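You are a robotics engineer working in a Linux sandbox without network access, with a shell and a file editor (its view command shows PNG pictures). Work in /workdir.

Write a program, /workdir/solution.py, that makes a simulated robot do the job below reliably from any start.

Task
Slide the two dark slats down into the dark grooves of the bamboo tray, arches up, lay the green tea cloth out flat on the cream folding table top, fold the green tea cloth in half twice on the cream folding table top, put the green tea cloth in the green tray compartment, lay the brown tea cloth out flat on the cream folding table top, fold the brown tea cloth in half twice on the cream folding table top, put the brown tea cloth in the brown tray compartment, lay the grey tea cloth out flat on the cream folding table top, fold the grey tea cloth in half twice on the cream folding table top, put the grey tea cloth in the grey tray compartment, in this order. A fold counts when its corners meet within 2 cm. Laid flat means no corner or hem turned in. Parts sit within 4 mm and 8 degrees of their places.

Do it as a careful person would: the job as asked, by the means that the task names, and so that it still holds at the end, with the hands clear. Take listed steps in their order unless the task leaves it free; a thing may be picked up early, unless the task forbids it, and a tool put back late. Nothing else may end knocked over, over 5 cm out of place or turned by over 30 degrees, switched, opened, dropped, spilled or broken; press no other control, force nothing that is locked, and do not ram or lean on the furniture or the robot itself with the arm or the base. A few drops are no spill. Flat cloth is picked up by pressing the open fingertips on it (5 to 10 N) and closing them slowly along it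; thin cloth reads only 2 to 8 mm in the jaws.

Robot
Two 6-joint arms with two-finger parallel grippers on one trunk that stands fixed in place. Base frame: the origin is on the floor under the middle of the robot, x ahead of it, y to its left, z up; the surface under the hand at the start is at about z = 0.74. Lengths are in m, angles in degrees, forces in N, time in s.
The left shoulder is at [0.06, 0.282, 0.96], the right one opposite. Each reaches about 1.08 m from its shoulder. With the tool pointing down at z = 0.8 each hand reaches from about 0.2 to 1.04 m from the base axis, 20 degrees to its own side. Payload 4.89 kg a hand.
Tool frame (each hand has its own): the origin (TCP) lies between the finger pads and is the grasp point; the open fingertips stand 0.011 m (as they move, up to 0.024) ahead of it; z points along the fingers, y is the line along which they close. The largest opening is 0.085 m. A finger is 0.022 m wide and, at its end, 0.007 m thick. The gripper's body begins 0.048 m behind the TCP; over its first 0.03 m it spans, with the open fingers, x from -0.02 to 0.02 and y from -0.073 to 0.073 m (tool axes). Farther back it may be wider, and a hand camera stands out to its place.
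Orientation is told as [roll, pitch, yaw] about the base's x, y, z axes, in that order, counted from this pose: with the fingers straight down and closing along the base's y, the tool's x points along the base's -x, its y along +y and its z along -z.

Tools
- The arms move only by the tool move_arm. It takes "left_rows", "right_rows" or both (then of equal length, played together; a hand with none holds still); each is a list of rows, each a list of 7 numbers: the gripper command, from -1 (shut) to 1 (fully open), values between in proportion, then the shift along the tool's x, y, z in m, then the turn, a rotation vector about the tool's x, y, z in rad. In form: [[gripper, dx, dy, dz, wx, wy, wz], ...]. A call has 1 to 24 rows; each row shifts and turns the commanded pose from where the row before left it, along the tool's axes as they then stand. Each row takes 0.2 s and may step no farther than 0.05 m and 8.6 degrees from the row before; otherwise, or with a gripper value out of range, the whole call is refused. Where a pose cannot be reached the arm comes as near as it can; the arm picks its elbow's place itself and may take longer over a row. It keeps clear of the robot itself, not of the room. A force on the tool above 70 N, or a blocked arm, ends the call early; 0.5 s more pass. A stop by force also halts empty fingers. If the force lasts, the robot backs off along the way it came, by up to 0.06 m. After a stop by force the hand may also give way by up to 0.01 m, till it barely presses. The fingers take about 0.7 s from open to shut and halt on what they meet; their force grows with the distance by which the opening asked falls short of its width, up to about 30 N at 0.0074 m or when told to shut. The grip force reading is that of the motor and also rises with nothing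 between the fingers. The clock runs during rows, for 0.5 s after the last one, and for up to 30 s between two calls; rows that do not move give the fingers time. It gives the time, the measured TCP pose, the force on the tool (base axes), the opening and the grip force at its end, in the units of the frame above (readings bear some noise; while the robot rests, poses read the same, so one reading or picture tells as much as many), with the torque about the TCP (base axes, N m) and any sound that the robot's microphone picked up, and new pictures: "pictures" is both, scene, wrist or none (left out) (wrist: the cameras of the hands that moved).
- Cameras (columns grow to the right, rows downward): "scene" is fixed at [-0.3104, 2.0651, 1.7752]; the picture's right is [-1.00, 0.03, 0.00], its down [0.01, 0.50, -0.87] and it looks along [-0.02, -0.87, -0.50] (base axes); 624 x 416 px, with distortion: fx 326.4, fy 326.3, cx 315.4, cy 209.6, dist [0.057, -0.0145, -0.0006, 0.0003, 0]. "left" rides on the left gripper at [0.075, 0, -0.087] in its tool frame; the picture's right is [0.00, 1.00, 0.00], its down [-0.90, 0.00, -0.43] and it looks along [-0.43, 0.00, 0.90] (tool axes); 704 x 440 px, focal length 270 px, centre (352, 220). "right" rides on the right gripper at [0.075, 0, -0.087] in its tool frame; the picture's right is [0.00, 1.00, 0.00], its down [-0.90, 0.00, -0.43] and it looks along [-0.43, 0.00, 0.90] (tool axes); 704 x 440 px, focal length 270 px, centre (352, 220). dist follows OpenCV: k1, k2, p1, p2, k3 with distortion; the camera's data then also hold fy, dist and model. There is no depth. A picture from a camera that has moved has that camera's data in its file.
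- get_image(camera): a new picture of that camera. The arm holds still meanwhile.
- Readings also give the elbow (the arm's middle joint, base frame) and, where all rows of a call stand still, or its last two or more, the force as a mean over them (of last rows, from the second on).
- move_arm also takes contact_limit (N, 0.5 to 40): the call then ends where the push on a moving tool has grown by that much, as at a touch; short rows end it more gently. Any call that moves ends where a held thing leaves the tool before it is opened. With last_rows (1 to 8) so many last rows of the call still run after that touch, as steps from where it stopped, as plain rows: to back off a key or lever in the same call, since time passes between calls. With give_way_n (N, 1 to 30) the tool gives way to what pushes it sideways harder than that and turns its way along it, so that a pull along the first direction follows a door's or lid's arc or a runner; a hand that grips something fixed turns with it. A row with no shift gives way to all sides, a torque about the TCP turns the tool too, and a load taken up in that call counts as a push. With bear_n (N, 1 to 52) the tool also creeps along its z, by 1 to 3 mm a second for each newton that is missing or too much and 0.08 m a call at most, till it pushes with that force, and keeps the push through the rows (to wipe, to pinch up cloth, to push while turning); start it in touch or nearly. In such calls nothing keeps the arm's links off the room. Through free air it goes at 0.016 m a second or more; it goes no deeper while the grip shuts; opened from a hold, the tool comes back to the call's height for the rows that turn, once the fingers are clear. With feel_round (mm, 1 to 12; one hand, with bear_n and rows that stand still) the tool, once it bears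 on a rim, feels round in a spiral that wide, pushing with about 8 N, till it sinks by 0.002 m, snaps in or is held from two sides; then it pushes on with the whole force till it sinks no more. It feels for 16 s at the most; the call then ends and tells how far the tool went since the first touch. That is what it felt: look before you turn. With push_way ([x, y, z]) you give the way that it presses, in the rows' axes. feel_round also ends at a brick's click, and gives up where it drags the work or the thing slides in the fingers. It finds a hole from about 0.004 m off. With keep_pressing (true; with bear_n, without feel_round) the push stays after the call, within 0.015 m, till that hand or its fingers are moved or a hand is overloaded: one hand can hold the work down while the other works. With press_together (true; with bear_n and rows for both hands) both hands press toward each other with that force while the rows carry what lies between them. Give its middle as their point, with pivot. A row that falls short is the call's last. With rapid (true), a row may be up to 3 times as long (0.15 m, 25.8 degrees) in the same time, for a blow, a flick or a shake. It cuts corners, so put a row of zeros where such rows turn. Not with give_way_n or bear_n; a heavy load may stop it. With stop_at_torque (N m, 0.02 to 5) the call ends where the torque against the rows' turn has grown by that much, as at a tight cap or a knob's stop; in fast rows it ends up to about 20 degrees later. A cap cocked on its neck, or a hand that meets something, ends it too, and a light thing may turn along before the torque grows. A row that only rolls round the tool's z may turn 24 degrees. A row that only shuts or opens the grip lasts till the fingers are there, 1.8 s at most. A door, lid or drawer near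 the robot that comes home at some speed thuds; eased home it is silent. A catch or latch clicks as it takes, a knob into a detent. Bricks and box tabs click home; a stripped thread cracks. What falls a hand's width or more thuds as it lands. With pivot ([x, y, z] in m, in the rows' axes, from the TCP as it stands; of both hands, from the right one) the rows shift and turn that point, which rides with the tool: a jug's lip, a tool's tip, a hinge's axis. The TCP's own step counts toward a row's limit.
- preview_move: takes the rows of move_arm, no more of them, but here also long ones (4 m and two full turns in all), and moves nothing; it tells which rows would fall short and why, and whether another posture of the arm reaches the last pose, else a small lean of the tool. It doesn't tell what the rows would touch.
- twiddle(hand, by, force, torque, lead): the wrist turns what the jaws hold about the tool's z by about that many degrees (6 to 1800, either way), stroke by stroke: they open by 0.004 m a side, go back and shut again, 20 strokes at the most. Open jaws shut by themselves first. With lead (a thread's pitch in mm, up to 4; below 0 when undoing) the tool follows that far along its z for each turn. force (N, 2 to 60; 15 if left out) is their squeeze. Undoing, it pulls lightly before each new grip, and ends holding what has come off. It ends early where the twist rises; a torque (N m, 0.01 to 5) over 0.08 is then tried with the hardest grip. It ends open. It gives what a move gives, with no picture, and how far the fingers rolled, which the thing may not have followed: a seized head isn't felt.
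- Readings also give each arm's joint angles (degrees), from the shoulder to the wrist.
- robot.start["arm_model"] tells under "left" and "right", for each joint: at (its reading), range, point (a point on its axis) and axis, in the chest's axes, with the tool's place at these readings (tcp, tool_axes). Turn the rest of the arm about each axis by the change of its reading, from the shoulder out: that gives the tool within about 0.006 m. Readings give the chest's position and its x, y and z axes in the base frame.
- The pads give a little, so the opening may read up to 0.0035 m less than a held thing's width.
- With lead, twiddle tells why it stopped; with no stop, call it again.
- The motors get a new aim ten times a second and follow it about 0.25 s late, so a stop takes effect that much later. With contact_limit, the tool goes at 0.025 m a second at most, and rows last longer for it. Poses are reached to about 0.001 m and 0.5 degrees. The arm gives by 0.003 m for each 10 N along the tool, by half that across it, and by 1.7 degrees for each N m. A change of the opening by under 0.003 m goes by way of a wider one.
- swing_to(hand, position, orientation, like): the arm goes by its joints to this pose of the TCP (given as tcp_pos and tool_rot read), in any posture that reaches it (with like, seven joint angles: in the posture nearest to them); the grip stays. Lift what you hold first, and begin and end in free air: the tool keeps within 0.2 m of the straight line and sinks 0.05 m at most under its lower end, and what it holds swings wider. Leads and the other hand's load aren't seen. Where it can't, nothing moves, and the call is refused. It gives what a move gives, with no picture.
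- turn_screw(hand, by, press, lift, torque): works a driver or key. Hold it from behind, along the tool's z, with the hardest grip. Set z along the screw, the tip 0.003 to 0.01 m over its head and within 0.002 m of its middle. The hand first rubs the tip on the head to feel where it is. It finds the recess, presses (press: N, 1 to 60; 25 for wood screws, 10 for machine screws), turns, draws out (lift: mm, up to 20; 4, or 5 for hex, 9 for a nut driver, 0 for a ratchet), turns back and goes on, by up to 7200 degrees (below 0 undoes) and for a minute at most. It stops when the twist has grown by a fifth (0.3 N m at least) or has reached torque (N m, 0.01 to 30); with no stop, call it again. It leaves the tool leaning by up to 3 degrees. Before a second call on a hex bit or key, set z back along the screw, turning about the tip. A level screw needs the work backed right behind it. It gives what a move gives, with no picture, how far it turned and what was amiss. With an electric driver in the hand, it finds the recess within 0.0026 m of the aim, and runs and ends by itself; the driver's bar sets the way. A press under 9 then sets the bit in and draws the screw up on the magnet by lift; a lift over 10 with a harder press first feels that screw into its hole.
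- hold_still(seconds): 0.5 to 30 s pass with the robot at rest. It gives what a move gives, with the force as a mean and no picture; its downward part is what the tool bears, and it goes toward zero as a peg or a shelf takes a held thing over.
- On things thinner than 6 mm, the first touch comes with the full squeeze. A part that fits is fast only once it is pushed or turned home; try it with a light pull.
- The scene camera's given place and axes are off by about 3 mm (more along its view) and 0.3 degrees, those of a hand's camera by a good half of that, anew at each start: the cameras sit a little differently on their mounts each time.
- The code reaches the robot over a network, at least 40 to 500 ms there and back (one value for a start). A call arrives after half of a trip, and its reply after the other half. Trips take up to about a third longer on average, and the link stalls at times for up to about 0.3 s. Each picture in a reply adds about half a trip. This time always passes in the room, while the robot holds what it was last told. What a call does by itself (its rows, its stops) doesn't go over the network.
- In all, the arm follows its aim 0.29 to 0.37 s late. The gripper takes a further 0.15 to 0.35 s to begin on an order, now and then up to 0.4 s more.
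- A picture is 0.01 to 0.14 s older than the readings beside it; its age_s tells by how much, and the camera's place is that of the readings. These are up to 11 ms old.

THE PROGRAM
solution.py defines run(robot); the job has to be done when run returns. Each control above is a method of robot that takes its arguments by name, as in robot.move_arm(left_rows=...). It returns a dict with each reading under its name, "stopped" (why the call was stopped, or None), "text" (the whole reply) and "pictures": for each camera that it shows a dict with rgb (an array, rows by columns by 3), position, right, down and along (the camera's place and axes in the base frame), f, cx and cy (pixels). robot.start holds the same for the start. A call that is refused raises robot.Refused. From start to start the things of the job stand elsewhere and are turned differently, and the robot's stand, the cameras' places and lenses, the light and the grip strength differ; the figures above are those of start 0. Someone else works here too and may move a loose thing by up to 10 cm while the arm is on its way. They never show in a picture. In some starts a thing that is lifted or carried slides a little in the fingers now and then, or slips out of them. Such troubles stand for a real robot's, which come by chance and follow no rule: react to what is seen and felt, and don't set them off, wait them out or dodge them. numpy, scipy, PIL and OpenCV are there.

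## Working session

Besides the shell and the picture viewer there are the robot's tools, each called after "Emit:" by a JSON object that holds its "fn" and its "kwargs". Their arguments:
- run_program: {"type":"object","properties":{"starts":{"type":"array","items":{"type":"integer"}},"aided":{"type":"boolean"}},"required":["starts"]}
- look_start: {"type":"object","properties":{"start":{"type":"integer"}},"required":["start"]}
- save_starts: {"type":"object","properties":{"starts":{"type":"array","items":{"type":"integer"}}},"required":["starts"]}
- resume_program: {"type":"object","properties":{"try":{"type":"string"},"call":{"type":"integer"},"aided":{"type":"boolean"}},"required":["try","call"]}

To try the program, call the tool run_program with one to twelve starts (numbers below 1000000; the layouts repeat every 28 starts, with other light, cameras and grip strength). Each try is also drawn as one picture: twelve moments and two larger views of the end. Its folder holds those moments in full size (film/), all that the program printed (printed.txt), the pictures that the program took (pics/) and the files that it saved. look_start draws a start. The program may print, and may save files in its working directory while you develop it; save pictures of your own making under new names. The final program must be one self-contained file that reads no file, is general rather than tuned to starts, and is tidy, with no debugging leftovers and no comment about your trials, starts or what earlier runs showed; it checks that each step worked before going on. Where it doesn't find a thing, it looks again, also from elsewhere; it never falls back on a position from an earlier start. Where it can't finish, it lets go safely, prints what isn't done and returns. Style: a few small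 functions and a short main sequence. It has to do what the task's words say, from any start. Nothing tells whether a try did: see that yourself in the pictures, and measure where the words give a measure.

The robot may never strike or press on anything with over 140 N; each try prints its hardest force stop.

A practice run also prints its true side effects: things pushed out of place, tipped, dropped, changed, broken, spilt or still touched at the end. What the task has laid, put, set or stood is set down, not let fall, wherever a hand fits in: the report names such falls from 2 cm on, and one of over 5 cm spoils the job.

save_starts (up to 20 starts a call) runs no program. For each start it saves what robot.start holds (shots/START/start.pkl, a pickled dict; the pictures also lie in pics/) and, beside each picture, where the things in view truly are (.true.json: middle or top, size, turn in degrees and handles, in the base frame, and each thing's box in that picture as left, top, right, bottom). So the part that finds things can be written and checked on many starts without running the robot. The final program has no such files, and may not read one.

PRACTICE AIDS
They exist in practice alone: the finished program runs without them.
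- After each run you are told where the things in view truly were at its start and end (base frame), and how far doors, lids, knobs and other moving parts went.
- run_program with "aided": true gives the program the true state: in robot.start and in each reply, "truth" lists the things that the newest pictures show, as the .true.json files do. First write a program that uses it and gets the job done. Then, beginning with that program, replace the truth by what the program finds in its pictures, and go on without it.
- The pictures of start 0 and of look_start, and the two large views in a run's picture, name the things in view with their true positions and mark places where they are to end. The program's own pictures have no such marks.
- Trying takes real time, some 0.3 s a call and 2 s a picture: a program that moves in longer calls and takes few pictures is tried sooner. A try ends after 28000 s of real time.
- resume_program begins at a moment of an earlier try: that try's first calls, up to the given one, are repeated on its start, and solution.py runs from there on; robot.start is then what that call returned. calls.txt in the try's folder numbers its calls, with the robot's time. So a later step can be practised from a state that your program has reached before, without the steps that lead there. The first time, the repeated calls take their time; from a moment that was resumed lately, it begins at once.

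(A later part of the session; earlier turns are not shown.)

```bash
cd /workdir; cat dev/p2_scene.py dev/p3_clothsee.py dev/p4_cloth.py
```

```text
# ---------------------------------------------------------------- the basket

BASKET = (0.155, 0.52)


def find_basket(arms, scene, xy):
    """Looks at the basket from above, and again from over its middle if it lies elsewhere."""
    for _ in range(3):
        plan = look(arms, 'left', xy, 0.46, scene.table.angle - 180, 0.36, RIM, 0.0015)
        blue = cluster(plan.tint('blue') & scene.table.holds(plan.xy, 0.03), 40)
        if blue.any():
            basket = box_round(plan.xy[blue], scene.table.angle)
            log('basket', basket.centre, basket.angle, basket.size)  #dbg
            if np.allclose(basket.size, BASKET, atol=0.02) and dist(basket.centre, xy) < 0.06:
                return basket
            xy = basket.centre
    raise Trouble('the basket is not to be seen')


def slide_basket(arms, scene, goal):
    """Takes the basket by its outer wall and slides it over the table to that box."""
    grips = [pose(box.place(BASKET[0] / 2 - 0.002, 0.02), RIM - 0.018, box.angle - 90) for box in (scene.basket, goal)]
    arms.travel({'left': grips[0]}, {'left': 0.022})
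    arms.move({'left': [raised(grips[0], 0.03), grips[0]]}, step=0.03)
    arms.grip(['left'], 0)
    arms.move({'left': grips[1:]}, step=0.012, turn=2)
    arms.grip(['left'], 0.022)
    scene.basket = find_basket(arms, scene, goal.centre)


def make_room(arms, scene):
    """Slides the basket up to the tray, so that both hands reach the table beside it, and picks the place to work."""
    tray, table = scene.tray, scene.table
    goal = Box(tray.place((tray.size[0] + BASKET[0]) / 2 + 0.02, tray.local(scene.basket.centre)[1]), tray.angle, BASKET)
    for _ in range(2):
        if max(tray.local(scene.basket.place(0, end))[0] for end in (-0.05, 0.25)) > tray.local(goal.centre)[0] + 0.02:
            slide_basket(arms, scene, goal)
    front = table.size[1] / 2 - 0.055
    wall = table.local(scene.basket.place(BASKET[0] / 2, np.linspace(-0.26, 0.26, 27)))
    edge = wall[wall[:, 1] > front - SIDE - 0.04, 0].max()
    scene.spot = Box(table.place(edge + 0.03 + SIDE / 2, front - SIDE / 2), table.angle, (SIDE, SIDE))
    scene.park = {'left': pose(scene.spot.place(0.17, 0.17), 0.25, table.angle - 180),
                  'right': pose(scene.spot.place(-0.3, -0.05), 0.13, table.angle)}


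def find_heap(arms, scene, colour, xy, height):
    plan = look(arms, 'right', xy, height, scene.table.angle, 0.33, 0.02, 0.0015, {'left': scene.park['left']})
    heap = blob(plan.tint(colour) & scene.basket.holds(plan.xy, -0.004), 6, 2)
    log('heap', heap.sum() * plan.cell ** 2, plan.xy[heap].mean(0))  #dbg
    if heap.sum() * plan.cell ** 2 > 0.003:
        depth = cv2.GaussianBlur(cv2.distanceTransform(heap.astype(np.uint8), cv2.DIST_L2, 5), (0, 0), 12)
        return plan.xy.reshape(-1, 2)[np.argmax(depth)]


def fetch(arms, scene, colour):
    """Takes the cloth out of the basket and draws it out on the table."""
    for retry in range(4):
        xy = find_heap(arms, scene, colour, scene.basket.centre, 0.42)
        if xy is None:
            continue
        goal = in_reach('right', pose(xy, 0.012 - 0.002 * retry, scene.basket.angle))
        arms.travel({'right': goal}, {'right': 0.05})
        arms.move({'right': [goal]}, step=0.03)
        arms.grip(['right'], 0)
        if holding(arms, ['right']):
            return drag(arms, scene, 'right', 0.2, (-0.05, -0.09))
    raise Trouble(f'the {colour} cloth does not come out of the basket')


# ---------------------------------------------------------------- seeing cloth

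SIDE = 0.245                        # of a tea cloth
STRIPE = 0.0175                     # from a hem to the stripe along it


class Tip:
    """A point of a cloth's outline; score tells how much it looks like a corner of the cloth itself."""

    def __init__(self, index, xy, inward, angle, score=0.):
        self.index, self.xy, self.inward, self.angle, self.score = index, xy, inward, angle, score
        self.trust = score


class Cloth:
    """What one picture shows of the cloth that lies on the free part of the table."""

    def __init__(self, plan, free, colour):
        self.plan, self.free = plan, free & plan.seen & ~grown(cluster(plan.tint('blue'), 50, 2), 4)
        tint = np.float32(TINTS[colour])
        dye = cv2.GaussianBlur(plan.hue @ tint / (tint @ tint), (0, 0), 1)
        self.mask = ndimage.binary_fill_holes(blob((dye > 0.45) & self.free, 7, 2))
        self.area = self.mask.sum() * plan.cell ** 2
        self.outline = plan.outline(self.mask) if self.area > 0.002 else None
        self.depth = cv2.distanceTransform(self.mask.astype(np.uint8), cv2.DIST_L2, 5) * plan.cell
        if self.outline is not None:
            ridges = cv2.morphologyEx(-plan.dark, cv2.MORPH_TOPHAT, disc(7))
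            self.stripes = np.clip(ridges / np.percentile(ridges[self.mask], 95) * 2 - 0.4, 0, 1)

    def corner_fit(self, xy, inward):
        """How well the picture of a corner, with its stripe, fits near that place and bearing."""
        run = np.arange(0.006, 0.043, 0.004)
        beside = lambda *offsets: np.array([[(a, b) for a in run] for b in offsets])
        edges = [np.concatenate([beside(b), beside(b)[..., ::-1]]) for b in (0.004, -0.004)]
        shifts = np.stack(np.meshgrid(*[np.arange(-0.004, 0.0041, 0.002)] * 2), -1).reshape(-1, 1, 1, 2)
        best = (0, inward)
        for handed, turn, spread in product((1, -1), range(-15, 16, 5), (39, 45, 51)):
            frame = np.array([heading(inward + turn - spread * handed), heading(inward + turn + spread * handed)])
            read = lambda layer, lines: self.plan.at(layer, xy + shifts + lines @ frame)
            inside, outside = (read(self.depth, lines).clip(0, 0.001).mean((1, 2)) * 1000 for lines in edges)
            stripe = read(self.stripes, beside(STRIPE - 0.002, STRIPE + 0.002)).max(1).mean(1)
            plain = 1 - read(self.stripes, beside(0.006, STRIPE + 0.011, STRIPE + 0.02)).mean((1, 2))
            best = max(best, ((inside ** 3 * (1 - outside) ** 2 * stripe ** 2 * plain ** 3).max(), inward + turn))
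        return best

    def point(self, index):
        back, ahead = (self.outline[(index + k) % len(self.outline)] - self.outline[index] for k in (-18, 18))
        angle = (bearing(ahead) - bearing(back)) % 360
        return Tip(index, self.outline[index], bearing(back) + angle / 2, angle)

    def sharp_points(self):
        points = [self.point(k) for k in range(len(self.outline))]
        angles = np.array([point.angle + 1e-6 * point.index for point in points])
        tips = [points[k] for k in np.flatnonzero(angles == ndimage.minimum_filter1d(angles, 31, mode='wrap'))
                if angles[k] < 135]
        for tip in tips:
            tip.score, tip.inward = self.corner_fit(tip.xy, tip.inward)
            tip.trust = tip.score
        return tips

    def corners(self, angle):
        """The box round the cloth, and the points of the outline that lie farthest into its corners, in turn."""
        box = box_round(self.outline, angle)
        return box, [self.point(np.argmax(self.outline @ heading(box.angle + turn))) for turn in (135, 45, -45, -135)]

    def arc(self, a, b):
        """The shorter stretch of the outline between two of its points."""
        low, high = sorted((a.index, b.index))
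        return min(self.outline[low:high + 1], np.vstack([self.outline[high:], self.outline[:low + 1]]), key=len)

    def bow(self, a, b):
        """How far the outline strays from the straight line between two of its points."""
        return np.abs((self.arc(a, b) - a.xy) @ heading(bearing(b.xy - a.xy) + 90)).max()

    def pinch_place(self, xy, across, gap, inset):
        """The place nearest to xy at which both open fingertips, closing along across, stand on cloth."""
        places = xy + np.stack(np.meshgrid(*[np.arange(-0.05, 0.051, 0.0015)] * 2), -1).reshape(-1, 2)
        reach = (gap / 2 + 0.0035) * heading(across)
        depth = np.minimum(*(self.plan.at(self.depth, places + side * reach) for side in (1, -1)))
        return places[np.argmin(np.linalg.norm(places - xy, axis=1) + 20 * np.maximum(0, inset - depth))]


# ---------------------------------------------------------------- handling cloth

PINCH = 0.035                       # the opening with which cloth is pinched up
INSET = 0.007                       # of the fingertips from its edge
HOLDING = 0.0012                    # the least opening with cloth in the jaws
RIM = 0.035                         # height of the basket
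RANDOM = np.random.default_rng(0)


def clear_of(box, height, hand, p, gap):
    middles, radii = balls(hand, p, gap)
    aside = np.linalg.norm(np.maximum(0, np.abs(box.local(middles[:, :2])) - box.size / 2), axis=1)
    above = middles[:, 2] - TABLE_Z
    return np.all((np.hypot(aside, np.maximum(0, above - height)) > radii + 0.002) & (above > radii - 0.004))


def tilted(xy, yaw, tilt):
    """The pose in which both fingertips touch the table at xy, leaning that far along their width."""
    edge = 0.011 * np.sign(tilt) * min(1, abs(tilt) / 10)
    return pose(xy + edge * np.cos(np.radians(tilt)) * heading(yaw), edge * np.sin(np.radians(tilt)), yaw,
                tilt * heading(yaw))


def table_pose(scene, hand, xy, yaw):
    """The most upright pose with that yaw whose two fingertips touch the table at xy, or None."""
    outward = np.sign(heading(yaw) @ (xy - SHOULDER[hand][:2]))
    for tilt in outward * np.arange(0, 40, 3):
        p = tilted(xy, yaw, tilt)
        if reaches(hand, raised(p, 0.01)):
            return p if clear_of(scene.basket, RIM, hand, p, PINCH + 0.006) else None


def table_poses(scene, hand, place, ridge):
    """(cost, pose) for each way round in which the hand can pinch up a ridge of nearly that bearing."""
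    found = []
    for yaw in wrap(ridge, 180) + np.array([-180, 0, 180]):
        options = [(np.inf, None)]
        for turn in sorted(range(-60, 61, 10), key=abs):
            p = table_pose(scene, hand, place(yaw + turn), yaw + turn) if abs(turn) / 2 < options[-1][0] else None
            if p is not None and abs(turn) / 2 + np.hypot(*p[4:]) < options[-1][0]:
                options.append((abs(turn) / 2 + np.hypot(*p[4:]), p))
        found += options[1:][-1:]
    return found


def tip_poses(scene, hand, cloth, tip, ridge):
    return table_poses(scene, hand, lambda yaw: cloth.pinch_place(tip.xy, yaw + 90, PINCH, INSET), ridge)


def shifted(p, by, height=0.):
    return p + np.r_[by, height, 0, 0, 0]


def holding(arms, hands):
    return [hand for hand in hands if arms.width(hand) > HOLDING]


def press(arms, gaps, slides, force):
    """Keeps the fingertips pressed on the table while they open or shut and slide by these steps."""
    paths = {hand: [arms.aim[hand] + np.r_[step, 0, 0.1 * (k % 2), 0, 0] for k, step in enumerate(steps)]
             for hand, steps in slides.items()}
    arms.play(paths, dict.fromkeys(paths, gaps), bear_n=force)


def approach(arms, goals, gap):
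    arms.travel(goals, dict.fromkeys(goals, gap), clear=0.07)
    arms.move({hand: [raised(p, 0.025), raised(p, 0.004)] for hand, p in goals.items()}, step=0.03)


def give(goals, hand):
    """The way in which a closing hand yields towards the other one, so that the cloth between them isn't stretched."""
    line = unit(np.mean([p[:2] for p in goals.values()], 0) - goals[hand][:2])
    return line * abs(line @ heading(goals[hand][3] + 90))


def pinch(arms, goals, inward=None, gap=None, force=7):
    """Presses the open fingertips on the cloth and closes them slowly; gives the hands that then hold it."""
    gap = gap or PINCH
    approach(arms, goals, gap)
    empty = list(goals)
    for retry in range(3):
        if retry:
            arms.play({hand: [arms.aim[hand]] * 3 for hand in empty}, dict.fromkeys(empty, gap))
            deeper = {hand: 0.004 * retry * heading(inward[hand]) if inward else (0, 0) for hand in empty}
            arms.move({hand: [shifted(goals[hand], deeper[hand], height) for height in (0.02, 0.004)] for hand in empty})
        gaps = np.r_[[gap] * 4, np.linspace(gap, 0, int(gap / 0.004)), 0, 0]
        closed = 0.3 * (gap - np.r_[gap, gap, gaps[:-2]])
        press(arms, gaps, {hand: np.outer(closed, give(goals, hand)) for hand in empty}, min(10, force + 1.5 * retry))
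        arms.move({hand: [raised(arms.aim[hand], 0.025)] for hand in empty}, rest=1)
        log('pinch', retry, {h: round(arms.width(h) * 1000, 1) for h in empty})  #dbg
        empty = [hand for hand in goals if arms.width(hand) <= HOLDING]
        if not empty:
            break
    return holding(arms, goals)


def lay_path(end, way, length):
    """The slope along which hanging cloth is lowered, so that it trails behind the hand."""
    slope = [(length + 0.025, length + 0.02), (length - 0.01, length - 0.015), (0.48 * length, 0.52 * length),
             (0.025, 0.04), (-0.004, 0.018), (0, 0.004)]
    return [shifted(end, -back * way, height) for back, height in slope]


def lay(arms, ends, way, length):
    paths = {hand: lay_path(end, way, length) for hand, end in ends.items()}
    if any(np.linalg.norm(in_reach(hand, path[0]) - arms.aim[hand]) > 2 for hand, path in paths.items()):
        if not arms.move({hand: path[:1] for hand, path in paths.items()}):
            return False
    return arms.move(paths, step=0.03)


def let_go(arms, hands, gap=0.035):
    arms.play({hand: [raised(arms.aim[hand], 0.002)] * 4 for hand in hands}, dict.fromkeys(hands, gap))


def smooth_out(arms, hands):
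    """Opens the fingers along the cloth, which spreads what they had pinched up."""
    gaps = np.r_[0, 0, 0, np.linspace(0, PINCH + 0.008, 7)[1:], [PINCH + 0.008] * 2]
    held = {hand: arms.aim[hand] for hand in hands}
    press(arms, gaps, {hand: np.outer(np.r_[0, 0, gaps[:-2]] / -2, give(held, hand)) for hand in hands}, 2.5)


def put_down(arms, scene):
    """Lowers whatever the hands still hold on to the free part of the table."""
    hands = [hand for hand in holding(arms, SHOULDER) if arms.gap[hand] == 0]
    if len(hands) == 1:
        drag(arms, scene, hands[0])
    elif hands:
        arms.move({hand: [pose(arms.aim[hand], 0.012, arms.aim[hand][3], arms.aim[hand][4:])] for hand in hands})
        let_go(arms, hands)


def drag(arms, scene, hand, length=0.3, place=(-0.075, -0.12)):
    """Lifts the cloth by one hand and lays it out aslant, the held point where the right hand can take it."""
    other = 'left' if hand == 'right' else 'right'
    arms.travel({other: scene.park[other]}, {other: PINCH})
    way = scene.spot.angle - (125 if hand == 'left' else 112)
    end = pose(scene.spot.place(*place), 0.002, way + 180 * (hand == 'right'))
    up = arms.aim[hand].copy()
    up[2] = TABLE_Z + length
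    laid = arms.move({hand: [up]}) and lay(arms, {hand: end}, heading(way), length)
    let_go(arms, [hand])
    return [end[:2]] if laid else []


def laid_poses(scene, held, sense):
    """Where the two hands end if they lay the cloth down towards the table's front (1) or its back (-1)."""
    span, turn = dist(*held.values()), scene.spot.angle - wrap(bearing(held['left'] - held['right']) - 90) - 90
    first = scene.spot.place(0.02 - SIDE / 2, sense * (SIDE / 2 - 0.025) - 0.01)
    return {hand: pose(first + along * scene.spot.axes[0], 0.001, held[hand][3] + turn)
            for hand, along in (('right', 0), ('left', span))}


def swing(arms, ends, height):
    """Takes the two hands up and over to their poses, keeping the distance between them."""
    held = dict(arms.aim)
    span, angle = dist(*held.values()), bearing(held['left'] - held['right'])
    turn = wrap(bearing(ends['left'] - ends['right']) - angle)
    ways = {hand: [raised(p, height)] for hand, p in held.items()}
    for share in np.linspace(0.25, 1, 4):
        right, left = (ways[hand][0] + share * (ends[hand] - ways[hand][0]) for hand in ('right', 'left'))
        left[:2] = right[:2] + span * heading(angle + share * turn)
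        ways['right'].append(right)
        ways['left'].append(left)
    return arms.move(ways)


def spread(arms, scene, sense):
    """With the cloth in both hands: lifts it, pulls its upper edge taut and lays it down."""
    way, along = sense * scene.spot.axes[1], scene.spot.axes[0]
    ends = laid_poses(scene, arms.aim, sense)
    log('sense', sense, [round(wrap(p[3] - scene.spot.angle, 180)) for p in ends.values()])  #dbg
    if not swing(arms, {hand: lay_path(end, way, SIDE - 0.01)[0] for hand, end in ends.items()}, 0.16):
        return None
    span = dist(*arms.aim.values())
    if (arms.force('right') - arms.force('left'))[:2] @ along < 4:
        arms.move({'left': [shifted(arms.aim['left'], (0.33 - span) * along)], 'right': [arms.aim['right']]},
                  step=0.005, contact_limit=2.5)
    if len(holding(arms, SHOULDER)) < 2:
        return None
    span = dist(arms.where('left'), arms.where('right')) - 0.008
    if SHAKE: snap(arms)  #dbg
    log('span', span)  #dbg
    ends['left'][:2] = ends['right'][:2] + span * along
    if not lay(arms, ends, way, SIDE - 0.03 if span < SIDE - 0.01 else SIDE - 0.01):
        return None
    smooth_out(arms, ends)
    return ends


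def look_at_cloth(arms, scene, xy=None, height=0.46):
    xy = scene.spot.place(0.025, 0) if xy is None else xy
    for _ in range(2):
        plan = look(arms, 'left', xy, height, scene.spot.angle - 180, 0.3, others={'right': scene.park['right']})
        free = scene.table.holds(plan.xy, -0.004) & (scene.basket.local(plan.xy)[..., 0] > scene.basket.size[0] / 2)
        cloth = Cloth(plan, free, scene.colour)
        pickle.dump({k: vars(getattr(scene, k)) for k in ('table', 'basket', 'spot')} | {'colour': scene.colour}, open(plan.name + '.scene', 'wb'))  #dbg
        draw(plan.name, cloth); log(plan.name, 'area', cloth.area / SIDE ** 2)  #dbg
        if cloth.outline is None or plan.seen[grown(cloth.mask, 4)].all():
            break
        xy, height = box_round(cloth.outline, 0).centre + 0.02 * scene.spot.axes[0], 0.52
    return cloth


def pair_worth(cloth, a, b):
    """How much nearer to flat the cloth comes if it is lifted by these two points."""
    span = dist(a.xy, b.xy)
    hem = np.clip(2 - cloth.bow(a, b) / 0.015, 0, 1) * max(a.score, b.score)
    whole = np.clip((span - 0.7 * SIDE) / (0.2 * SIDE), 0, 1)
    return (1.3 * max(a.trust, b.trust) + 0.8 * min(a.trust, b.trust) + 0.25 * (max(a.angle, b.angle) < 135)
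            + hem * (0.2 + whole) + 2 * min(span, SIDE - 0.03) / SIDE - 40 * max(0, span - SIDE - 0.02))


def pair_poses(scene, cloth, tips, flip):
    """The hands' poses for lifting the cloth by these tips, and the sense in which it is then laid; or None."""
    across = heading(bearing(tips['left'].xy - tips['right'].xy) - 90)
    sense = np.sign((cloth.plan.xy[cloth.mask].mean(0) - tips['right'].xy) @ across) * (-1 if flip else 1)
    options = []
    for (cost, right), (more, left) in product(*(tip_poses(scene, hand, cloth, tips[hand], bearing(across)) for hand in ('right', 'left'))):
        goals = {'right': right, 'left': left}
        ends = laid_poses(scene, goals, sense)
        room = min(room_between(goals, PINCH), room_between(ends, 0.) + 0.01)
        if room > 0.005 and all(abs(p[3] - arm_plane(hand, p)[0]) < 165 for hand, p in ends.items()):
            options.append((cost + more - 200 * min(room, 0.04) + 0.03 * (abs(right[3] - 45) + abs(left[3] + 135)), goals))
    return (min(options, key=lambda option: option[0])[1], sense) if options else None


def choose_pair(scene, cloth, tips, whim, flip):
    """The best two points to lift the cloth by, with pair_poses; whim adds chance to the choice."""
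    others = [cloth.point(k) for k in range(0, len(cloth.outline), 25)]
    luck = {tip: whim * RANDOM.normal() for tip in tips + others}
    pairs = sorted(((pair_worth(cloth, a, b) + luck[a] + luck[b], a, b) for k, a in enumerate(tips)
                    for b in tips[:k] + others if dist(a.xy, b.xy) > 0.13), key=lambda pair: -pair[0])
    for worth, a, b in pairs[:25]:
        taken = dict(zip(('right', 'left'), (a, b) if (b.xy - a.xy) @ heading(scene.spot.angle + 45) > 0 else (b, a)))
        found = worth > max(2.2, pairs[0][0] - 1.5) and pair_poses(scene, cloth, taken, flip)
        if found:
            log('pair', worth, pairs[0][0], [(round(float(t.score), 2), round(t.angle)) for t in taken.values()], found[1])  #dbg
            return (taken, *found)


def lift_by_one(arms, scene, cloth, tips, whim):
    for tip in sorted(tips, key=lambda tip: whim * RANDOM.normal() - tip.trust + tip.angle / 500):
        for hand in SHOULDER:
            options = tip_poses(scene, hand, cloth, tip, tip.inward + 90 * (tip.angle < 68))
            if options:
                goal = min(options, key=lambda option: option[0] + 0.03 * abs(option[1][3] - arms.aim[hand][3]))[1]
                draw(cloth.plan.name, cloth, [goal], tips); log('single', hand, tip.score)  #dbg
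                if hand == 'right':
                    arms.travel({'left': scene.park['left']})
                if pinch(arms, {hand: goal}, {hand: tip.inward}):
                    ends = drag(arms, scene, hand)
                    return ends if tip.trust > 0.5 else []
                return []
    raise Trouble('the cloth lies out of reach')


def lift_by_two(arms, scene, taken, goals, sense):
    inward = {hand: tip.inward for hand, tip in taken.items()}
    ends = len(pinch(arms, goals, inward)) == 2 and spread(arms, scene, sense)
    if not ends:
        put_down(arms, scene)
    return [ends[hand][:2] for hand in goals if taken[hand].trust > 0.5] if ends else []


def edge_poses(scene, places):
    """Poses at these two places, with the fingers closing across the line between them and the cameras outward."""
    angle = bearing(places['left'] - places['right'])
    goals = {hand: table_pose(scene, hand, xy, angle - 180 * (hand == 'left')) for hand, xy in places.items()}
    return None if any(p is None for p in goals.values()) else goals


def pull_straight(arms, scene, cloth, sense):
    """Draws the cloth along by the corners that lie opposite its laid edge, which unrolls what is turned under."""
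    box, corners = cloth.corners(scene.spot.angle)
    pair = (corners[3], corners[2]) if sense > 0 else (corners[0], corners[1])
    goals = edge_poses(scene, {hand: tip.xy + 0.022 * heading(tip.inward) for hand, tip in zip(('right', 'left'), pair)})
    if goals:
        draw(cloth.plan.name, cloth, list(goals.values())); log('pull')  #dbg
        approach(arms, goals, 0.)
        steps = np.r_[0, 0, 0, np.linspace(0, 1, 7)]
        press(arms, 0., {hand: np.outer(steps, box.place(side * 0.003, -sense * 0.05) - box.centre)
                         for hand, side in (('right', -1), ('left', 1))}, 3)


def bad_corners(cloth, angle, slack=0.):
    """The numbers of the corners that are turned in or crumpled, the worst first."""
    box, corners = cloth.corners(angle)
    middle = cloth.plan.xy[cloth.mask].mean(0)
    bad = [k for k, tip in enumerate(corners) if tip.angle > 106 + 6 * slack or dist(tip.xy, middle) < 0.625 * SIDE
           or cloth.corner_fit(tip.xy, tip.inward)[0] < 0.85 - 0.2 * slack]
    return sorted(bad, key=lambda k: dist(corners[k].xy, middle))


def wipe_corner(arms, scene, cloth, k, unroll=False):
    """Pins the cloth down and strokes that corner outward."""
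    box, corners = cloth.corners(scene.spot.angle)
    goal = corners[k - 1].xy + corners[k - 3].xy - corners[k - 2].xy
    inward = unit(corners[k - 2].xy - goal)
    steps = np.arange(-0.02, 0.1, 0.001)
    cut = steps[np.argmax(cloth.plan.at(cloth.depth, goal + np.outer(steps, inward)) > 0.001)]
    start = cut + max(0.025, 0.6 * cut + 0.008)
    if unroll: start = cut + 0.012  #dbg
    wiper, pin = ('right', 'left') if k in (0, 3) else ('left', 'right')
    goals = edge_poses(scene, {wiper: goal + start * inward, pin: corners[k - 2].xy - 0.04 * inward})
    if goals:
        draw(cloth.plan.name, cloth, list(goals.values())); log('unroll' if unroll else 'wipe', k, cut)  #dbg
        approach(arms, goals, 0.)
        shares = np.r_[0, 0, 0, np.linspace(0, 1, 8)]
        if unroll: return press(arms, 0., dict.fromkeys(goals, np.outer(shares, 0.06 * np.sign(inward @ box.axes[1]) * box.axes[1])), 4)  #dbg
        press(arms, 0., {wiper: np.outer(shares, -(start + 0.005) * inward), pin: np.outer(shares, (0, 0))}, 3)


def is_flat(cloth, angle, slack):
    box, corners = cloth.corners(angle)
    sides = [dist(corners[k].xy, corners[k - 1].xy) for k in range(4)]
    log('flat?', np.array(sides), np.array([c.angle for c in corners]).round(), box.size, box.angle)  #dbg
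    return (cloth.area > (0.945 - 0.015 * slack) * SIDE ** 2 and min(sides) > SIDE - 0.018 - 0.002 * slack
            and not bad_corners(cloth, angle, slack))


def flatten(arms, scene):
    """Lifts and lays the cloth by ever better points till it lies flat; gives what is then seen of it."""
    known, best, stale, close_calls, unflipped, touches = [], 0, 0, 0, 2, []
    for _ in range(40):
        cloth = look_at_cloth(arms, scene)
        if cloth.outline is None:
            return None
        share = cloth.area / SIDE ** 2
        if is_flat(cloth, scene.spot.angle, min(1, close_calls / 6)):
            return cloth
        if arms.reply['time_s'] > EASY and share > 0.85: return cloth  #dbg
        check_time(arms)  #dbg
        stale, best = 0 if share > best + 0.03 else stale + 1, max(best, share)
        close_calls += share > 0.9
        bad = bad_corners(cloth, scene.spot.angle) if share > 0.82 else []
        while touches and touches[0] != 'pull' and not bad:
            touches.pop(0)
        if touches and share > 0.82:
            known, touch = [], touches.pop(0)
            if touch == 'pull':
                pull_straight(arms, scene, cloth, sense)
            else:
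                wipe_corner(arms, scene, cloth, bad[0], touch == 'unroll')
            continue
        tips = cloth.sharp_points()
        for tip in tips:
            if any(dist(tip.xy, xy) < 0.045 for xy in known):
                tip.trust = max(tip.score, 0.6)
        whim = 0.12 * max(0, stale - 1) * (share < 0.8)
        flip = unflipped >= 2 and 0.72 < share < 0.94 and stale > 0
        global SHAKE; SHAKE = share > 0.72  #dbg
        choice = whim < 0.5 and choose_pair(scene, cloth, tips, whim, flip)
        if choice:
            draw(cloth.plan.name, cloth, list(choice[1].values()), tips); log('FLIP' * int(flip))  #dbg
            known, sense = lift_by_two(arms, scene, *choice), choice[2]
            touches, unflipped = ['wipe', 'wipe', 'pull'] if flip else ['pull', 'wipe', 'unroll'], 0 if flip else unflipped + 1
        else:
            known, touches, best, stale = lift_by_one(arms, scene, cloth, tips, whim), [], 0, 0
    raise Trouble('the cloth does not come to lie flat')
```

```bash
cd /workdir; cat dev/p5_fold.py dev/dbg.py dev/e9.py
```

```text
# ---------------------------------------------------------------- folding

def is_rectangle(cloth, angle, size):
    """Whether the layers lie on each other so that they fill a rectangle of that size."""
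    if cloth.outline is None:
        return False
    box = box_round(cloth.outline, angle)
    log('rect?', box.size, box.angle, cloth.area / box.size.prod())  #dbg
    return np.all(np.abs(box.size - size) < 0.022) and cloth.area > 0.8 * box.size.prod()


def fold_first(arms, scene, cloth):
    """Lifts the cloth by its middle line, turns it a quarter round and lays it down with the fold at the basket."""
    spot = scene.spot
    corners = cloth.corners(spot.angle)[1]
    hems = {'right': cloth.arc(corners[0], corners[3]), 'left': cloth.arc(corners[1], corners[2])}
    middles = {hand: hem[np.argmin(np.abs(np.linalg.norm(hem - hem[0], axis=1) - np.linalg.norm(hem - hem[-1], axis=1)))]
               for hand, hem in hems.items()}
    along = 0.014 * unit(middles['left'] - middles['right'])
    goals = edge_poses(scene, {'right': middles['right'] + along, 'left': middles['left'] - along})
    if not goals:
        return False
    draw(cloth.plan.name, cloth, list(goals.values()))  #dbg
    span, way = dist(*goals.values()) + 0.003, -spot.axes[0]
    ends = {hand: pose(spot.place(0.005 - SIDE / 2, side * span / 2), 0.002, spot.angle + yaw)
            for hand, side, yaw in (('right', -1, 90), ('left', 1, -90))}
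    if (len(pinch(arms, goals)) == 2 and swing(arms, {hand: lay_path(end, way, 0.11)[0] for hand, end in ends.items()}, 0.13)
            and not snap(arms)  #dbg
            and lay(arms, ends, way, 0.11)):
        let_go(arms, ends)
        return True
    put_down(arms, scene)
    return False


def fold_second(arms, scene, cloth):
    """Lifts the strip by its middle line, with the hands leaning apart, and lays it down towards the front."""
    box = box_round(cloth.outline, scene.spot.angle)
    row = box.place(np.arange(-0.1, 0.1, 0.001), 0)
    row = row[cloth.plan.at(cloth.depth, row) > 0.016]
    goals = {'right': tilted(row[0], box.angle, LEANS[0]), 'left': tilted(row[-1], box.angle - 180, LEANS[1])}
    draw(cloth.plan.name, cloth, list(goals.values()))  #dbg
    way = box.axes[1]
    if (len(pinch(arms, goals, force=10)) == 2 and arms.move({hand: [raised(p, 0.13)] for hand, p in goals.items()}, step=0.03)
            and not snap(arms)  #dbg
            and lay(arms, {hand: shifted(p, 0.06 * way, 0.003) for hand, p in goals.items()}, way, 0.11)):
        let_go(arms, goals)
        return True
    put_down(arms, scene)
    return False
import os, re, sys, time, pickle
np.set_printoptions(precision=3, suppress=True, linewidth=200)
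_LOG = [None, 0]
def START(): return int(re.search(r'start(\d+)', os.getcwd()).group(1))
def log(*a):
    if _LOG[0] is None: _LOG[0] = open('log.txt', 'w', buffering=1)
    print(*[round(float(x), 3) if isinstance(x, (float, np.floating)) else x for x in a], file=_LOG[0])
def log_call(s, paths, rows, t0, s0):
    s.calls += 1
    m = f"  #{s.calls} t{s.reply['time_s']:.0f} n{len(list(rows.values())[0])} {s.reply['time_s']-s0:.1f}/{time.time()-t0:.0f}s"
    for h in paths:
        w = s.where(h); e = np.round((w[:3] - s.aim[h][:3]) * 1000).astype(int)
        m += f" {h[0].upper()} {w[0]:.3f} {w[1]:.3f} h{w[2]-TABLE_Z:.3f} y{w[3]:.0f} l{np.hypot(*w[4:]):.0f}" + (f" e{e}" if abs(e).max() > 2 else '') + f" w{s.width(h)*1000:.1f}"
        if np.linalg.norm(s.force(h)) > 2: m += f" F{s.force(h)}"
    n = len(next(iter(paths.values())))
    room = min(room_between({h: paths[h][k] if h in paths else s.aim[h] for h in SHOULDER}, 0.04) for k in range(n))
    if room < 0.0: m += f' ROOM {room:.3f}'
    if s.reply['stopped']: m += ' STOP ' + s.reply['stopped'][11:100]
    log(m)
def keep(tag, **data):
    _LOG[1] += 1
    for v in data.values():
        if isinstance(v, dict) and 'rgb' in v: pass
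    pickle.dump(data, open(f'k{_LOG[1]:03d}_{tag}.pkl', 'wb'))
    return f'k{_LOG[1]:03d}_{tag}'
def draw(name, cloth, marks=(), corners=()):
    pl = cloth.plan; im = pl.rgb * (190 / np.percentile(pl.rgb[cloth.free], 80)); im[~cloth.free] *= 0.6
    im = np.ascontiguousarray(np.clip(im, 0, 255).astype(np.uint8)[..., ::-1])
    P = lambda xy: tuple(int(v) for v in np.round((np.array(xy)[:2] - pl.origin) / pl.cell))
    if cloth.outline is not None:
        for p in cloth.outline[::4]: im[P(p)[1], P(p)[0]] = (0, 255, 255)
    for c in corners:
        col = (0, 0, 255) if c.score > 0.45 else (255, 0, 0)
        cv2.putText(im, f'{min(c.score,.99):.2f}'[1:], P(c.xy + 0.022 * unit(c.xy - cloth.outline.mean(0)) + [-0.014, 0.005]), 0, 0.55, col, 2)
    for m in marks:
        if len(m) == 6:
            c = m[:2] - 0.011 * unit(m[4:]) * min(1, np.hypot(*m[4:]) / 10)
            for sg in (1, -1): q = c + sg * (PINCH / 2 + 0.0035) * heading(m[3] + 90); cv2.line(im, P(q - 0.011 * heading(m[3])), P(q + 0.011 * heading(m[3])), (255, 0, 255), 2)
        else: cv2.circle(im, P(m), 4, (255, 0, 255), 2)
    cv2.imwrite(name + '.jpg', im)
def truth(reply, name): return [x for x in reply['truth'] if x['name'] == name]
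STYLE = 1
def next_style():
    global STYLE
    STYLE = (STYLE + 1) % 3
EASY = 1e9
SHAKE = None
SNAP = True
def snap(arms):
    if SNAP:
        for h in SHOULDER: arms.picture(h)
CAP = 1e9
class Cap(Exception): pass
def check_time(arms):
    if arms.reply['time_s'] > CAP: raise Cap()


class Scene:
    def __init__(s, st):
        t = truth(st, 'cream folding table top')[0]; s.table = Box(t['top'], 45, t['size'])
        t = truth(st, 'bamboo tray')[0]; s.tray = Box(t['centre'], 45 + wrap(t['yaw'] - 45, 90), (0.182, 0.502))
        s.heaps = {c: np.array(truth(st, c + ' tea cloth')[0]['centre'][:2]) for c in ('green', 'brown', 'grey')}
        s.goal = {c: np.array(truth(st, c + ' tray compartment')[0]['top'][:2]) for c in s.heaps}

VARIANTS = {'top35': (0.006, 0.035, 8, 0), 'out35': (-0.008, 0.035, 7, 4), 'top25': (0.004, 0.025, 10, 0), 'out45': (-0.012, 0.045, 6, 4)}

def pick_quarter(A, sc, c, name):
    inset, gap, force, side = VARIANTS[name]
    B = box_round(c.outline, 45)
    row = B.place(0, np.arange(0.1, -0.1, -0.001)); edge = row[c.plan.at(c.depth, row) > 0.0005][0]
    g = table_pose(sc, 'right', edge - (inset + gap / 2 + 0.0035) * B.axes[1], B.angle)
    if g is None: raise Cap()
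    g[4:] -= side * B.axes[1]; g[2] += 0.003
    draw(c.plan.name, c, [g]); log('VARIANT', name)
    A.travel({'left': viewpoint('left', B.centre + 0.17 * B.axes[0], 0.2, -135, 20)})
    ok = pinch(A, {'right': g}, None, gap, force)
    A.picture('left')
    if ok: A.move({'right': [raised(g, 0.13)]}, step=0.03); A.picture('left'); log('lifted', A.width('right') * 1000)
    return g, B



LEANS = (27, 0)
TRIALS = [(0, .035, 7, .016), (0, .035, 11, .016), (20, .035, 7, .016), (0, .05, 10, .016), (0, .035, 10, .005), (0, .035, 4, .016), (0, .035, 18, .016), (20, .035, 13, .016)]
def strips(A, sc, c, n):
    for k in range(6):
        tilt, gap, force, inset = V = TRIALS[(n * 6 + k) % 8]
        if k == 3: c = look_at_cloth(A, sc, sc.spot.place(-0.05, 0), 0.38)
        box = box_round(c.outline, 45)
        row = box.place(np.arange(-0.1, 0.1, 0.001), (0.06, -0.06, 0)[k % 3]); row = row[c.plan.at(c.depth, row) > inset]
        if not len(row): continue
        g = tilted(row[-1], box.angle - 180, tilt)
        pinch(A, {'left': g}, None, gap, force)
        A.move({'left': [raised(g, 0.05)]}); log('TRIAL', keep('trial', pic=A.picture('left')), V, A.width('left') * 1000)
        A.move({'left': [raised(g, 0.004)]}, step=0.025)
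        gaps = np.r_[0, 0, np.linspace(0, gap + 0.004, 6)[1:], [gap + 0.004] * 2]
        press(A, gaps, {'left': np.zeros((len(gaps), 2))}, force * 0.7)
    return look_at_cloth(A, sc, sc.spot.place(-0.05, 0), 0.38)


def run(robot):
    global CAP, EASY, LEANS
    A = Arms(robot); sc = Scene(robot.start); st = START()
    n = ORDER.index(st); CAP = 400; EASY = 250
    LEANS = ((27, 0), (20, 8))[n % 2]
    log(LEANS, time.ctime())
    A.travel({'right': pose((0.6, -0.2), 0.2, 45)})
    sc.basket = find_basket(A, sc, sc.heaps['brown'])
    make_room(A, sc)
    try:
        for k in range(3):
            sc.colour = colour = ('green', 'brown', 'grey')[(n // 2 + k) % 3]
            check_time(A); fetch(A, sc, colour); tried = k > 0 or n % 3 == 0
            while True:
                check_time(A)
                c = flatten(A, sc)
                if c is None: return
                log('FLAT', A.reply['time_s'])
                if not fold_first(A, sc, c): continue
                c = look_at_cloth(A, sc, sc.spot.place(-0.05, 0), 0.38)
                if not is_rectangle(c, 45, (0.1225, 0.245)) and A.reply['time_s'] < 200: continue
                log('HALF', A.reply['time_s'])
                if not tried: c = strips(A, sc, c, n); tried = True
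                if not fold_second(A, sc, c): continue
                c = look_at_cloth(A, sc, sc.spot.place(-0.05, 0), 0.28)
                if is_rectangle(c, 45, (0.1225, 0.1225)) or c.area < 0.33 * SIDE ** 2: break
            log('QUARTER', A.reply['time_s'])
            for j in range(3):
                g, B = pick_quarter(A, sc, c, list(VARIANTS)[(n + j + k) % 4])
                if j < 2 and A.reply['time_s'] < CAP - 20:
                    lay(A, {'right': shifted(g, [0, 0], 0.002)}, B.axes[1], 0.11); let_go(A, ['right'], 0.022)
                    c = look_at_cloth(A, sc, sc.spot.place(-0.05, 0), 0.28); is_rectangle(c, 45, (0.12, 0.12))
                    continue
                way = sc.tray.axes[0]; end = pose(sc.goal[colour] + 0.042 * way, 0.011, sc.tray.angle - 90)
                A.move({'right': [raised(A.aim['right'], 0.05), raised(lay_path(end, way, 0.1)[0], 0.05)]})
                lay(A, {'right': end}, way, 0.1); let_go(A, ['right'], 0.022)
                look(A, 'right', sc.goal[colour], 0.26, 45, 0.15, 0.012); log('PLACED', A.reply['time_s'])
                break
    except (Cap, Trouble) as e:
        log('END', repr(e))
    log(time.ctime())
ORDER = [0, 3, 5, 7, 8, 10, 11, 13, 14, 18, 21, 26]
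```

```bash
cd /workdir; for s in 0 3 5 7; do echo "=== $s"; grep -v '^  #' runs/013_start$s/log.txt | grep -v '^flat?\|^basket\|^heap\|^$' | tr '\n' ';' | sed 's/np.float64//g' | cut -c1-3800; echo; done
```

```text
=== 0
(27, 0) Mon Dec 21 22:08:42 2026;k004_left area 0.338;single left 1.0;pinch 0 {'left': 1.5};k005_left area 0.404;pair 4.5 4.5 [(0.06, 77), (1.0, 90)] -1.0;pinch 0 {'right': 1.6, 'left': 4.6};sense -1.0 [84, 85];span 0.173;k006_left area 0.718;pair 5.155 5.155 [(0.81, 89), (1.0, 73)] 1.0;pinch 0 {'right': 3.1, 'left': 1.7};sense 1.0 [-89, -89];span 0.157;k007_left area 0.761;pair 4.869 4.869 [(0.13, 77), (1.0, 68)] 1.0;pinch 0 {'right': 3.9, 'left': 2.4};sense 1.0 [-88, -88];span 0.156;k008_left area 0.736;pair 4.199 4.199 [(0.04, 114), (0.9, 53)] 1.0;FLIP;pinch 0 {'right': 0.0, 'left': 1.9};pinch 1 {'right': 1.9};sense 1.0 [88, 88];span 0.142;k009_left area 0.623;pair 3.38 4.483 [(0.0, 181), (1.0, 91)] -1.0;pinch 0 {'right': 2.1, 'left': 2.6};sense -1.0 [-88, -88];span 0.216;k010_left area 0.496;pair 2.751 2.789 [(0.0, 177), (0.06, 53)] -1.0;pinch 0 {'right': 1.9, 'left': 2.5};sense -1.0 [-80, -90];span 0.186;k011_left area 0.41;pair 2.523 3.801 [(0.0, 163), (0.06, 49)] -1.0;pinch 0 {'right': 3.2, 'left': 2.8};sense -1.0 [-24, -84];span 0.151;k012_left area 0.458;pair 3.488 3.644 [(0.0, 117), (0.21, 48)] -1.0;pinch 0 {'right': 3.2, 'left': 2.3};sense -1.0 [-87, -87];span 0.192;k013_left area 0.522;single left 0.704;pinch 0 {'left': 2.6};k014_left area 0.363;pair 3.206 3.206 [(0.01, 20), (0.25, 106)] 1.0;pinch 0 {'right': 4.3, 'left': 2.5};sense 1.0 [-88, -88];span 0.179;k015_left area 0.706;pair 4.516 4.516 [(1.0, 99), (0.03, 95)] -1.0;pinch 0 {'right': 2.3, 'left': 1.9};sense -1.0 [87, 87];span 0.162;k016_left area 0.838;END Cap();Mon Dec 21 22:40:04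 2026;

=== 3
(20, 8) Mon Dec 21 22:10:40 2026;k004_left area 0.276;pair 2.879 3.076 [(0.43, 80), (0.51, 72)] -1.0;pinch 0 {'right': 0.0, 'left': 2.8};pinch 1 {'right': 2.6};sense -1.0 [87, 87];span 0.2;k005_left area 0.771;pair 4.985 4.985 [(1.0, 85), (0.14, 84)] -1.0;pinch 0 {'right': 2.9, 'left': 2.5};sense -1.0 [-90, -90];span 0.145;k006_left area 0.819;pair 4.666 4.666 [(0.99, 79), (0.22, 73)] -1.0;pinch 0 {'right': 2.0, 'left': 3.6};sense -1.0 [-87, -88];span 0.145;k007_left area 0.828;pull;k008_left area 0.901;k009_left area 0.901;k010_left area 0.901;pair 5.305 5.305 [(1.0, 87), (1.0, 78)] 1.0;FLIP;pinch 0 {'right': 2.8, 'left': 3.0};sense 1.0 [85, 86];span 0.157;k011_left area 0.796;pair 4.883 5.959 [(1.0, 95), (0.24, 109)] -1.0;pinch 0 {'right': 2.4, 'left': 2.4};sense -1.0 [83, 83];span 0.159;k012_left area 0.883;pull;k013_left area 0.943;FLAT 252.8;pinch 0 {'right': 2.8, 'left': 2.7};k014_left area 0.465;rect? [0.127 0.254] 43.971 0.864;HALF 276.4;pinch 0 {'left': 3.2};TRIAL k015_trial (0, 0.035, 18, 0.016) 3.2;pinch 0 {'left': 2.1};TRIAL k016_trial (20, 0.035, 13, 0.016) 2.1;pinch 0 {'left': 2.4};TRIAL k017_trial (0, 0.035, 7, 0.016) 2.4;k018_left area 0.425;pinch 0 {'left': 2.9};TRIAL k019_trial (0, 0.035, 11, 0.016) 2.9;pinch 0 {'left': 2.8};TRIAL k020_trial (20, 0.035, 7, 0.016) 2.8;pinch 0 {'left': 3.6};TRIAL k021_trial (0, 0.05, 10, 0.016) 3.6;k022_left area 0.423;pinch 0 {'right': 2.1, 'left': 3.2};k023_left area 0.353;rect? [0.172 0.174] 53.973 0.706;k024_left area 0.336;END Cap();Mon Dec 21 22:38:16 2026;

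=== 5
(27, 0) Mon Dec 21 22:09:39 2026;k004_left area 0.289;single left 0.981;pinch 0 {'left': 4.1};k005_left area 0.328;pair 3.687 3.687 [(0.86, 102), (0.53, 103)] -1.0;pinch 0 {'right': 4.8, 'left': 5.3};sense -1.0 [85, 85];span 0.164;k006_left area 0.441;pair 4.245 4.245 [(0.0, 164), (1.0, 88)] -1.0;pinch 0 {'right': 2.4, 'left': 4.3};sense -1.0 [-77, -87];span 0.164;k007_left area 0.483;pair 4.879 4.879 [(0.93, 114), (0.7, 92)] -1.0;pinch 0 {'right': 3.2, 'left': 3.8};sense -1.0 [90, 90];span 0.167;k008_left area 0.495;pair 5.19 5.19 [(0.99, 90), (0.9, 94)] -1.0;pinch 0 {'right': 3.2, 'left': 5.1};sense -1.0 [-69, -89];span 0.173;k009_left area 0.494;pair 4.833 4.833 [(1.0, 91), (0.77, 93)] -1.0;pinch 0 {'right': 2.3, 'left': 8.5};sense -1.0 [-82, 88];span 0.174;k010_left area 0.494;pair 4.717 4.717 [(1.0, 121), (0.8, 84)] -1.0;pinch 0 {'right': 3.3, 'left': 8.4};sense -1.0 [-79, -89];span 0.162;k011_left area 0.496;pair 4.164 4.173 [(0.04, 122), (0.43, 105)] -1.0;pinch 0 {'right': 2.4, 'left': 2.5};sense -1.0 [28, 88];span 0.183;k012_left area 0.536;pair 4.644 4.644 [(0.86, 109), (0.4, 105)] -1.0;pinch 0 {'right': 3.3, 'left': 5.2};sense -1.0 [-54, -84];span 0.207;k013_left area 0.526;pair 4.641 4.641 [(1.0, 95), (0.87, 87)] 1.0;pinch 0 {'right': 1.9, 'left': 2.7};sense 1.0 [60, -90];span 0.164;k014_left area 0.928;FLAT 319.3;pinch 0 {'right': 2.5, 'left': 2.5};k015_left area 0.489;rect? [0.125 0.259] 45.3 0.909;HALF 341.8;pinch 0 {'left': 1.8};TRIAL k016_trial (0, 0.035, 10, 0.005) 1.8;pinch 0 {'left': 2.8};TRIAL k017_trial (0, 0.035, 4, 0.016) 2.8;pinch 0 {'left': 2.9};TRIAL k018_trial (0, 0.035, 18, 0.016) 2.9;k019_left area 0.439;pinch 0 {'left': 9.2};TRIAL k020_trial (20, 0.035, 13, 0.016) 9.2;pinch 0 {'left': 3.9};TRIAL k021_trial (0, 0.035, 7, 0.016) 3.9;pinch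 0 {'left': 4.8};TRIAL k022_trial (0, 0.035, 11, 0.016) 4.8;k023_left area 0.426;pinch 0 {'right': 3.3, 'left': 4.8};k024_left area 0.234;rect? [0.13  0.124] 39.226 0.87;QUARTER 451.3;VARIANT top25;pinch 0 {'right': 3.0};lifted 3.0;PLACED 476.2;END Cap();Mon Dec 21 22:46:09 2026;

=== 7
(20, 8) Mon Dec 21 22:09:40 2026;k004_left area 0.281;single left 1.0;pinch 0 {'left': 2.2};k005_left area 0.33;pair 3.783 3.783 [(0.22, 104), (1.0, 88)] -1.0;pinch 0 {'right': 5.9, 'left': 2.3};sense -1.0 [89, 89];span 0.181;k006_left area 0.286;pair 3.265 3.265 [(0.17, 135), (0.41, 94)] -1.0;pinch 0 {'right': 4.2, 'left': 2.9};sense -1.0 [85, 86];span 0.145;k007_left area 0.304;pair 2.957 2.957 [(0.04, 39), (0.17, 90)] -1.0;pinch 0 {'right': 1.7, 'left': 3.7};sense -1.0 [-49, -89];span 0.183;k008_left area 0.383;pair 2.918 2.918 [(0.09, 123), (0.09, 78)] -1.0;pinch 0 {'right': 2.2, 'left': 3.3};sense -1.0 [90, -90];span 0.15;k009_left area 0.431;pair 2.836 2.836 [(0.05, 119), (0.16, 78)] -1.0;pinch 0 {'right': 1.5, 'left': 2.6};sense -1.0 [-88, -88];span 0.138;k010_left area 0.42;pair 2.277 3.068 [(0.0, 182), (0.15, 76)] -1.0;pinch 0 {'right': 1.6, 'left': 3.1};sense -1.0 [-90, -90];span 0.143;k011_left area 0.382;pair 2.946 2.946 [(0.25, 126), (0.1, 66)] -1.0;pinch 0 {'right': 2.4, 'left': 6.2};sense -1.0 [87, -33];span 0.145;k012_left area 0.385;pair 2.908 3.89 [(0.0, 162), (0.17, 70)] -1.0;pinch 0 {'right': 2.4, 'left': 3.1};sense -1.0 [-90, -90];span 0.132;k013_left area 0.365;pair 2.218 3.423 [(0.0, 152), (0.45, 133)] -1.0;pinch 0 {'right': 2.9, 'left': 2.3};sense -1.0 [16, 76];span 0.158;k014_left area 0.426;pair 3.687 3.687 [(0.0, 135), (0.66, 114)] -1.0;pinch 0 {'right': 2.6, 'left': 0.7};pinch 1 {'left': 2.0};sense -1.0 [-48, -88];span 0.168;k015_left area 0.585;pair 3.473 3.785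 [(0.21, 113), (1.0, 88)] 1.0;pinch 0 {'right': 2.1, 'left': 2.0};sense 1.0 [-89, -89];span 0.14;k016_left area 0.736;END Cap();Mon Dec 21 22:43:48 2026;
```

```bash
cd /workdir; cat seq.py zoom.py off.py
```

```text
"""seq.py run width starts... : the drawn cloth looks of runs, one row each"""
import sys,glob
from PIL import Image,ImageDraw
run,w=sys.argv[1],int(sys.argv[2]); rows=[]; cols=2000//w
for s in sys.argv[3:]:
    s,_,r=s.partition(':'); lo,hi=map(int,r.split('-')) if r else (0,999)
    fs=[f for f in sorted(glob.glob(f'runs/{run}_start{s}/k*.jpg')) if lo<=int(f.split('/k')[1][:3])<=hi]
    rows+=[fs[i:i+cols] for i in range(0,len(fs),cols)]
W=Image.new('RGB',(w*max(map(len,rows)),w*len(rows)))
for j,fs in enumerate(rows):
    for i,f in enumerate(fs):
        im=Image.open(f); n=im.size[0]; im=im.crop((int(n*.1),int(n*.1),int(n*.87),int(n*.87))).resize((w,w),Image.LANCZOS); ImageDraw.Draw(im).text((2,2),f.split('start')[1][:-9],fill=(255,255,0)); W.paste(im,(i*w,j*w))
W.save('v/a.jpg',quality=88)
#!/usr/bin/env python3
# zoom.py out cols half px run_start/kNNN ... : table-aligned close maps
import os,sys,glob,pickle,numpy as np,cv2
sys.path.insert(0,'/workdir')
def project(pic, points):
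    rel = points - pic['position']; depth = np.maximum(rel @ pic['along'], 1e-3)
    return np.stack([pic['cx'] + pic['f'] * (rel @ pic['right']) / depth, pic['cy'] + pic['f'] * (rel @ pic['down']) / depth], -1) - 0.5
out,cols,half,n=sys.argv[1],int(sys.argv[2]),float(sys.argv[3]),int(sys.argv[4]); ims=[]
for f in sys.argv[5:]:
  for g0 in sorted(glob.glob(f'runs/{f}*.pkl')):
    d=pickle.load(open(g0,'rb')); pic=d['pic']; ax=np.array([[1,1],[-1,1]])/2**.5
    g=np.stack(np.meshgrid(np.linspace(-half,half,n),np.linspace(half,-half,n)),-1)
    c0=np.array(d['xy'] if 'xy' in d else d['args'][0])[:2]
    if os.path.exists(g0[:-4]+'.scene'):
        import off; cl=off.load(g0)[0]
        if cl.outline is not None: c0=off.S.box_round(cl.outline,45).centre
    xy=c0+g@ax
    im=cv2.remap(pic['rgb'],project(pic,np.dstack([xy,np.full(xy.shape[:2],0.742+d.get('h',0))])).astype(np.float32),None,cv2.INTER_CUBIC)[...,::-1].astype(float)
    im=np.clip(im*215/np.percentile(im,90),0,255).astype(np.uint8).copy()
    for k in np.arange(0,n,0.02*n/2/half): cv2.line(im,(int(k),n-7),(int(k),n),(0,0,255))
    cv2.putText(im,g0[5:-4].replace('_start',' s'),(3,14),0,0.5,(0,255,255),1); ims.append(im)
while len(ims)%cols: ims.append(ims[0]*0)
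cv2.imwrite(out,np.vstack([np.hstack(ims[i:i+cols]) for i in range(0,len(ims),cols)]))
"""offline helpers"""
import sys,glob,pickle,types,numpy as np,cv2,time,os
sys.path.insert(0,'/workdir')
import solution as S
def mk(d): return S.Box(d['centre'],d['angle'],d['size'])
def plan_of(f):
    d=pickle.load(open(f,'rb')); pic=d['pic']; cov=np.unpackbits(d['cov']).reshape(pic['rgb'].shape[:2])
    p=S.Plan(pic,cov,*d.get('args',(d.get('xy'),0.3))); p.name='/tmp/o/x'; return p,d
def load(f):
    plan,d=plan_of(f)
    if 'table' not in d: d=pickle.load(open(f[:-4]+'.scene','rb'))
    sc=types.SimpleNamespace(**{k:mk(d[k]) for k in ('table','basket','spot') if k in d})
    free=sc.table.holds(plan.xy,-0.004)&(sc.basket.local(plan.xy)[...,0]>sc.basket.size[0]/2)
    return S.Cloth(plan,free,d.get('colour') or guess(plan,free)),sc
def guess(plan,free):
    m=S.blob((plan.dark>0.55)&free&plan.seen,3,3); h=np.median(plan.hue[m],0)
    return min(('green','brown','grey'),key=lambda c:np.linalg.norm(h-S.TINTS[c]))
def montage(w=250,cols=8,crop=None,out='/workdir/v/a.jpg'):
    from PIL import Image,ImageDraw
    fs=sorted(glob.glob('/tmp/o/*.jpg')); W=Image.new('RGB',(cols*w,(len(fs)+cols-1)//cols*w))
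    for i,f in enumerate(fs):
        im=Image.open(f); im=(im.crop(crop) if crop else im).resize((w,w),Image.LANCZOS); ImageDraw.Draw(im).text((2,2),f[7:-4],fill=(255,255,0)); W.paste(im,(i%cols*w,i//cols*w))
    W.save(out,quality=88)
def fresh(): os.makedirs('/tmp/o',exist_ok=True); os.system('rm -f /tmp/o/*')
```

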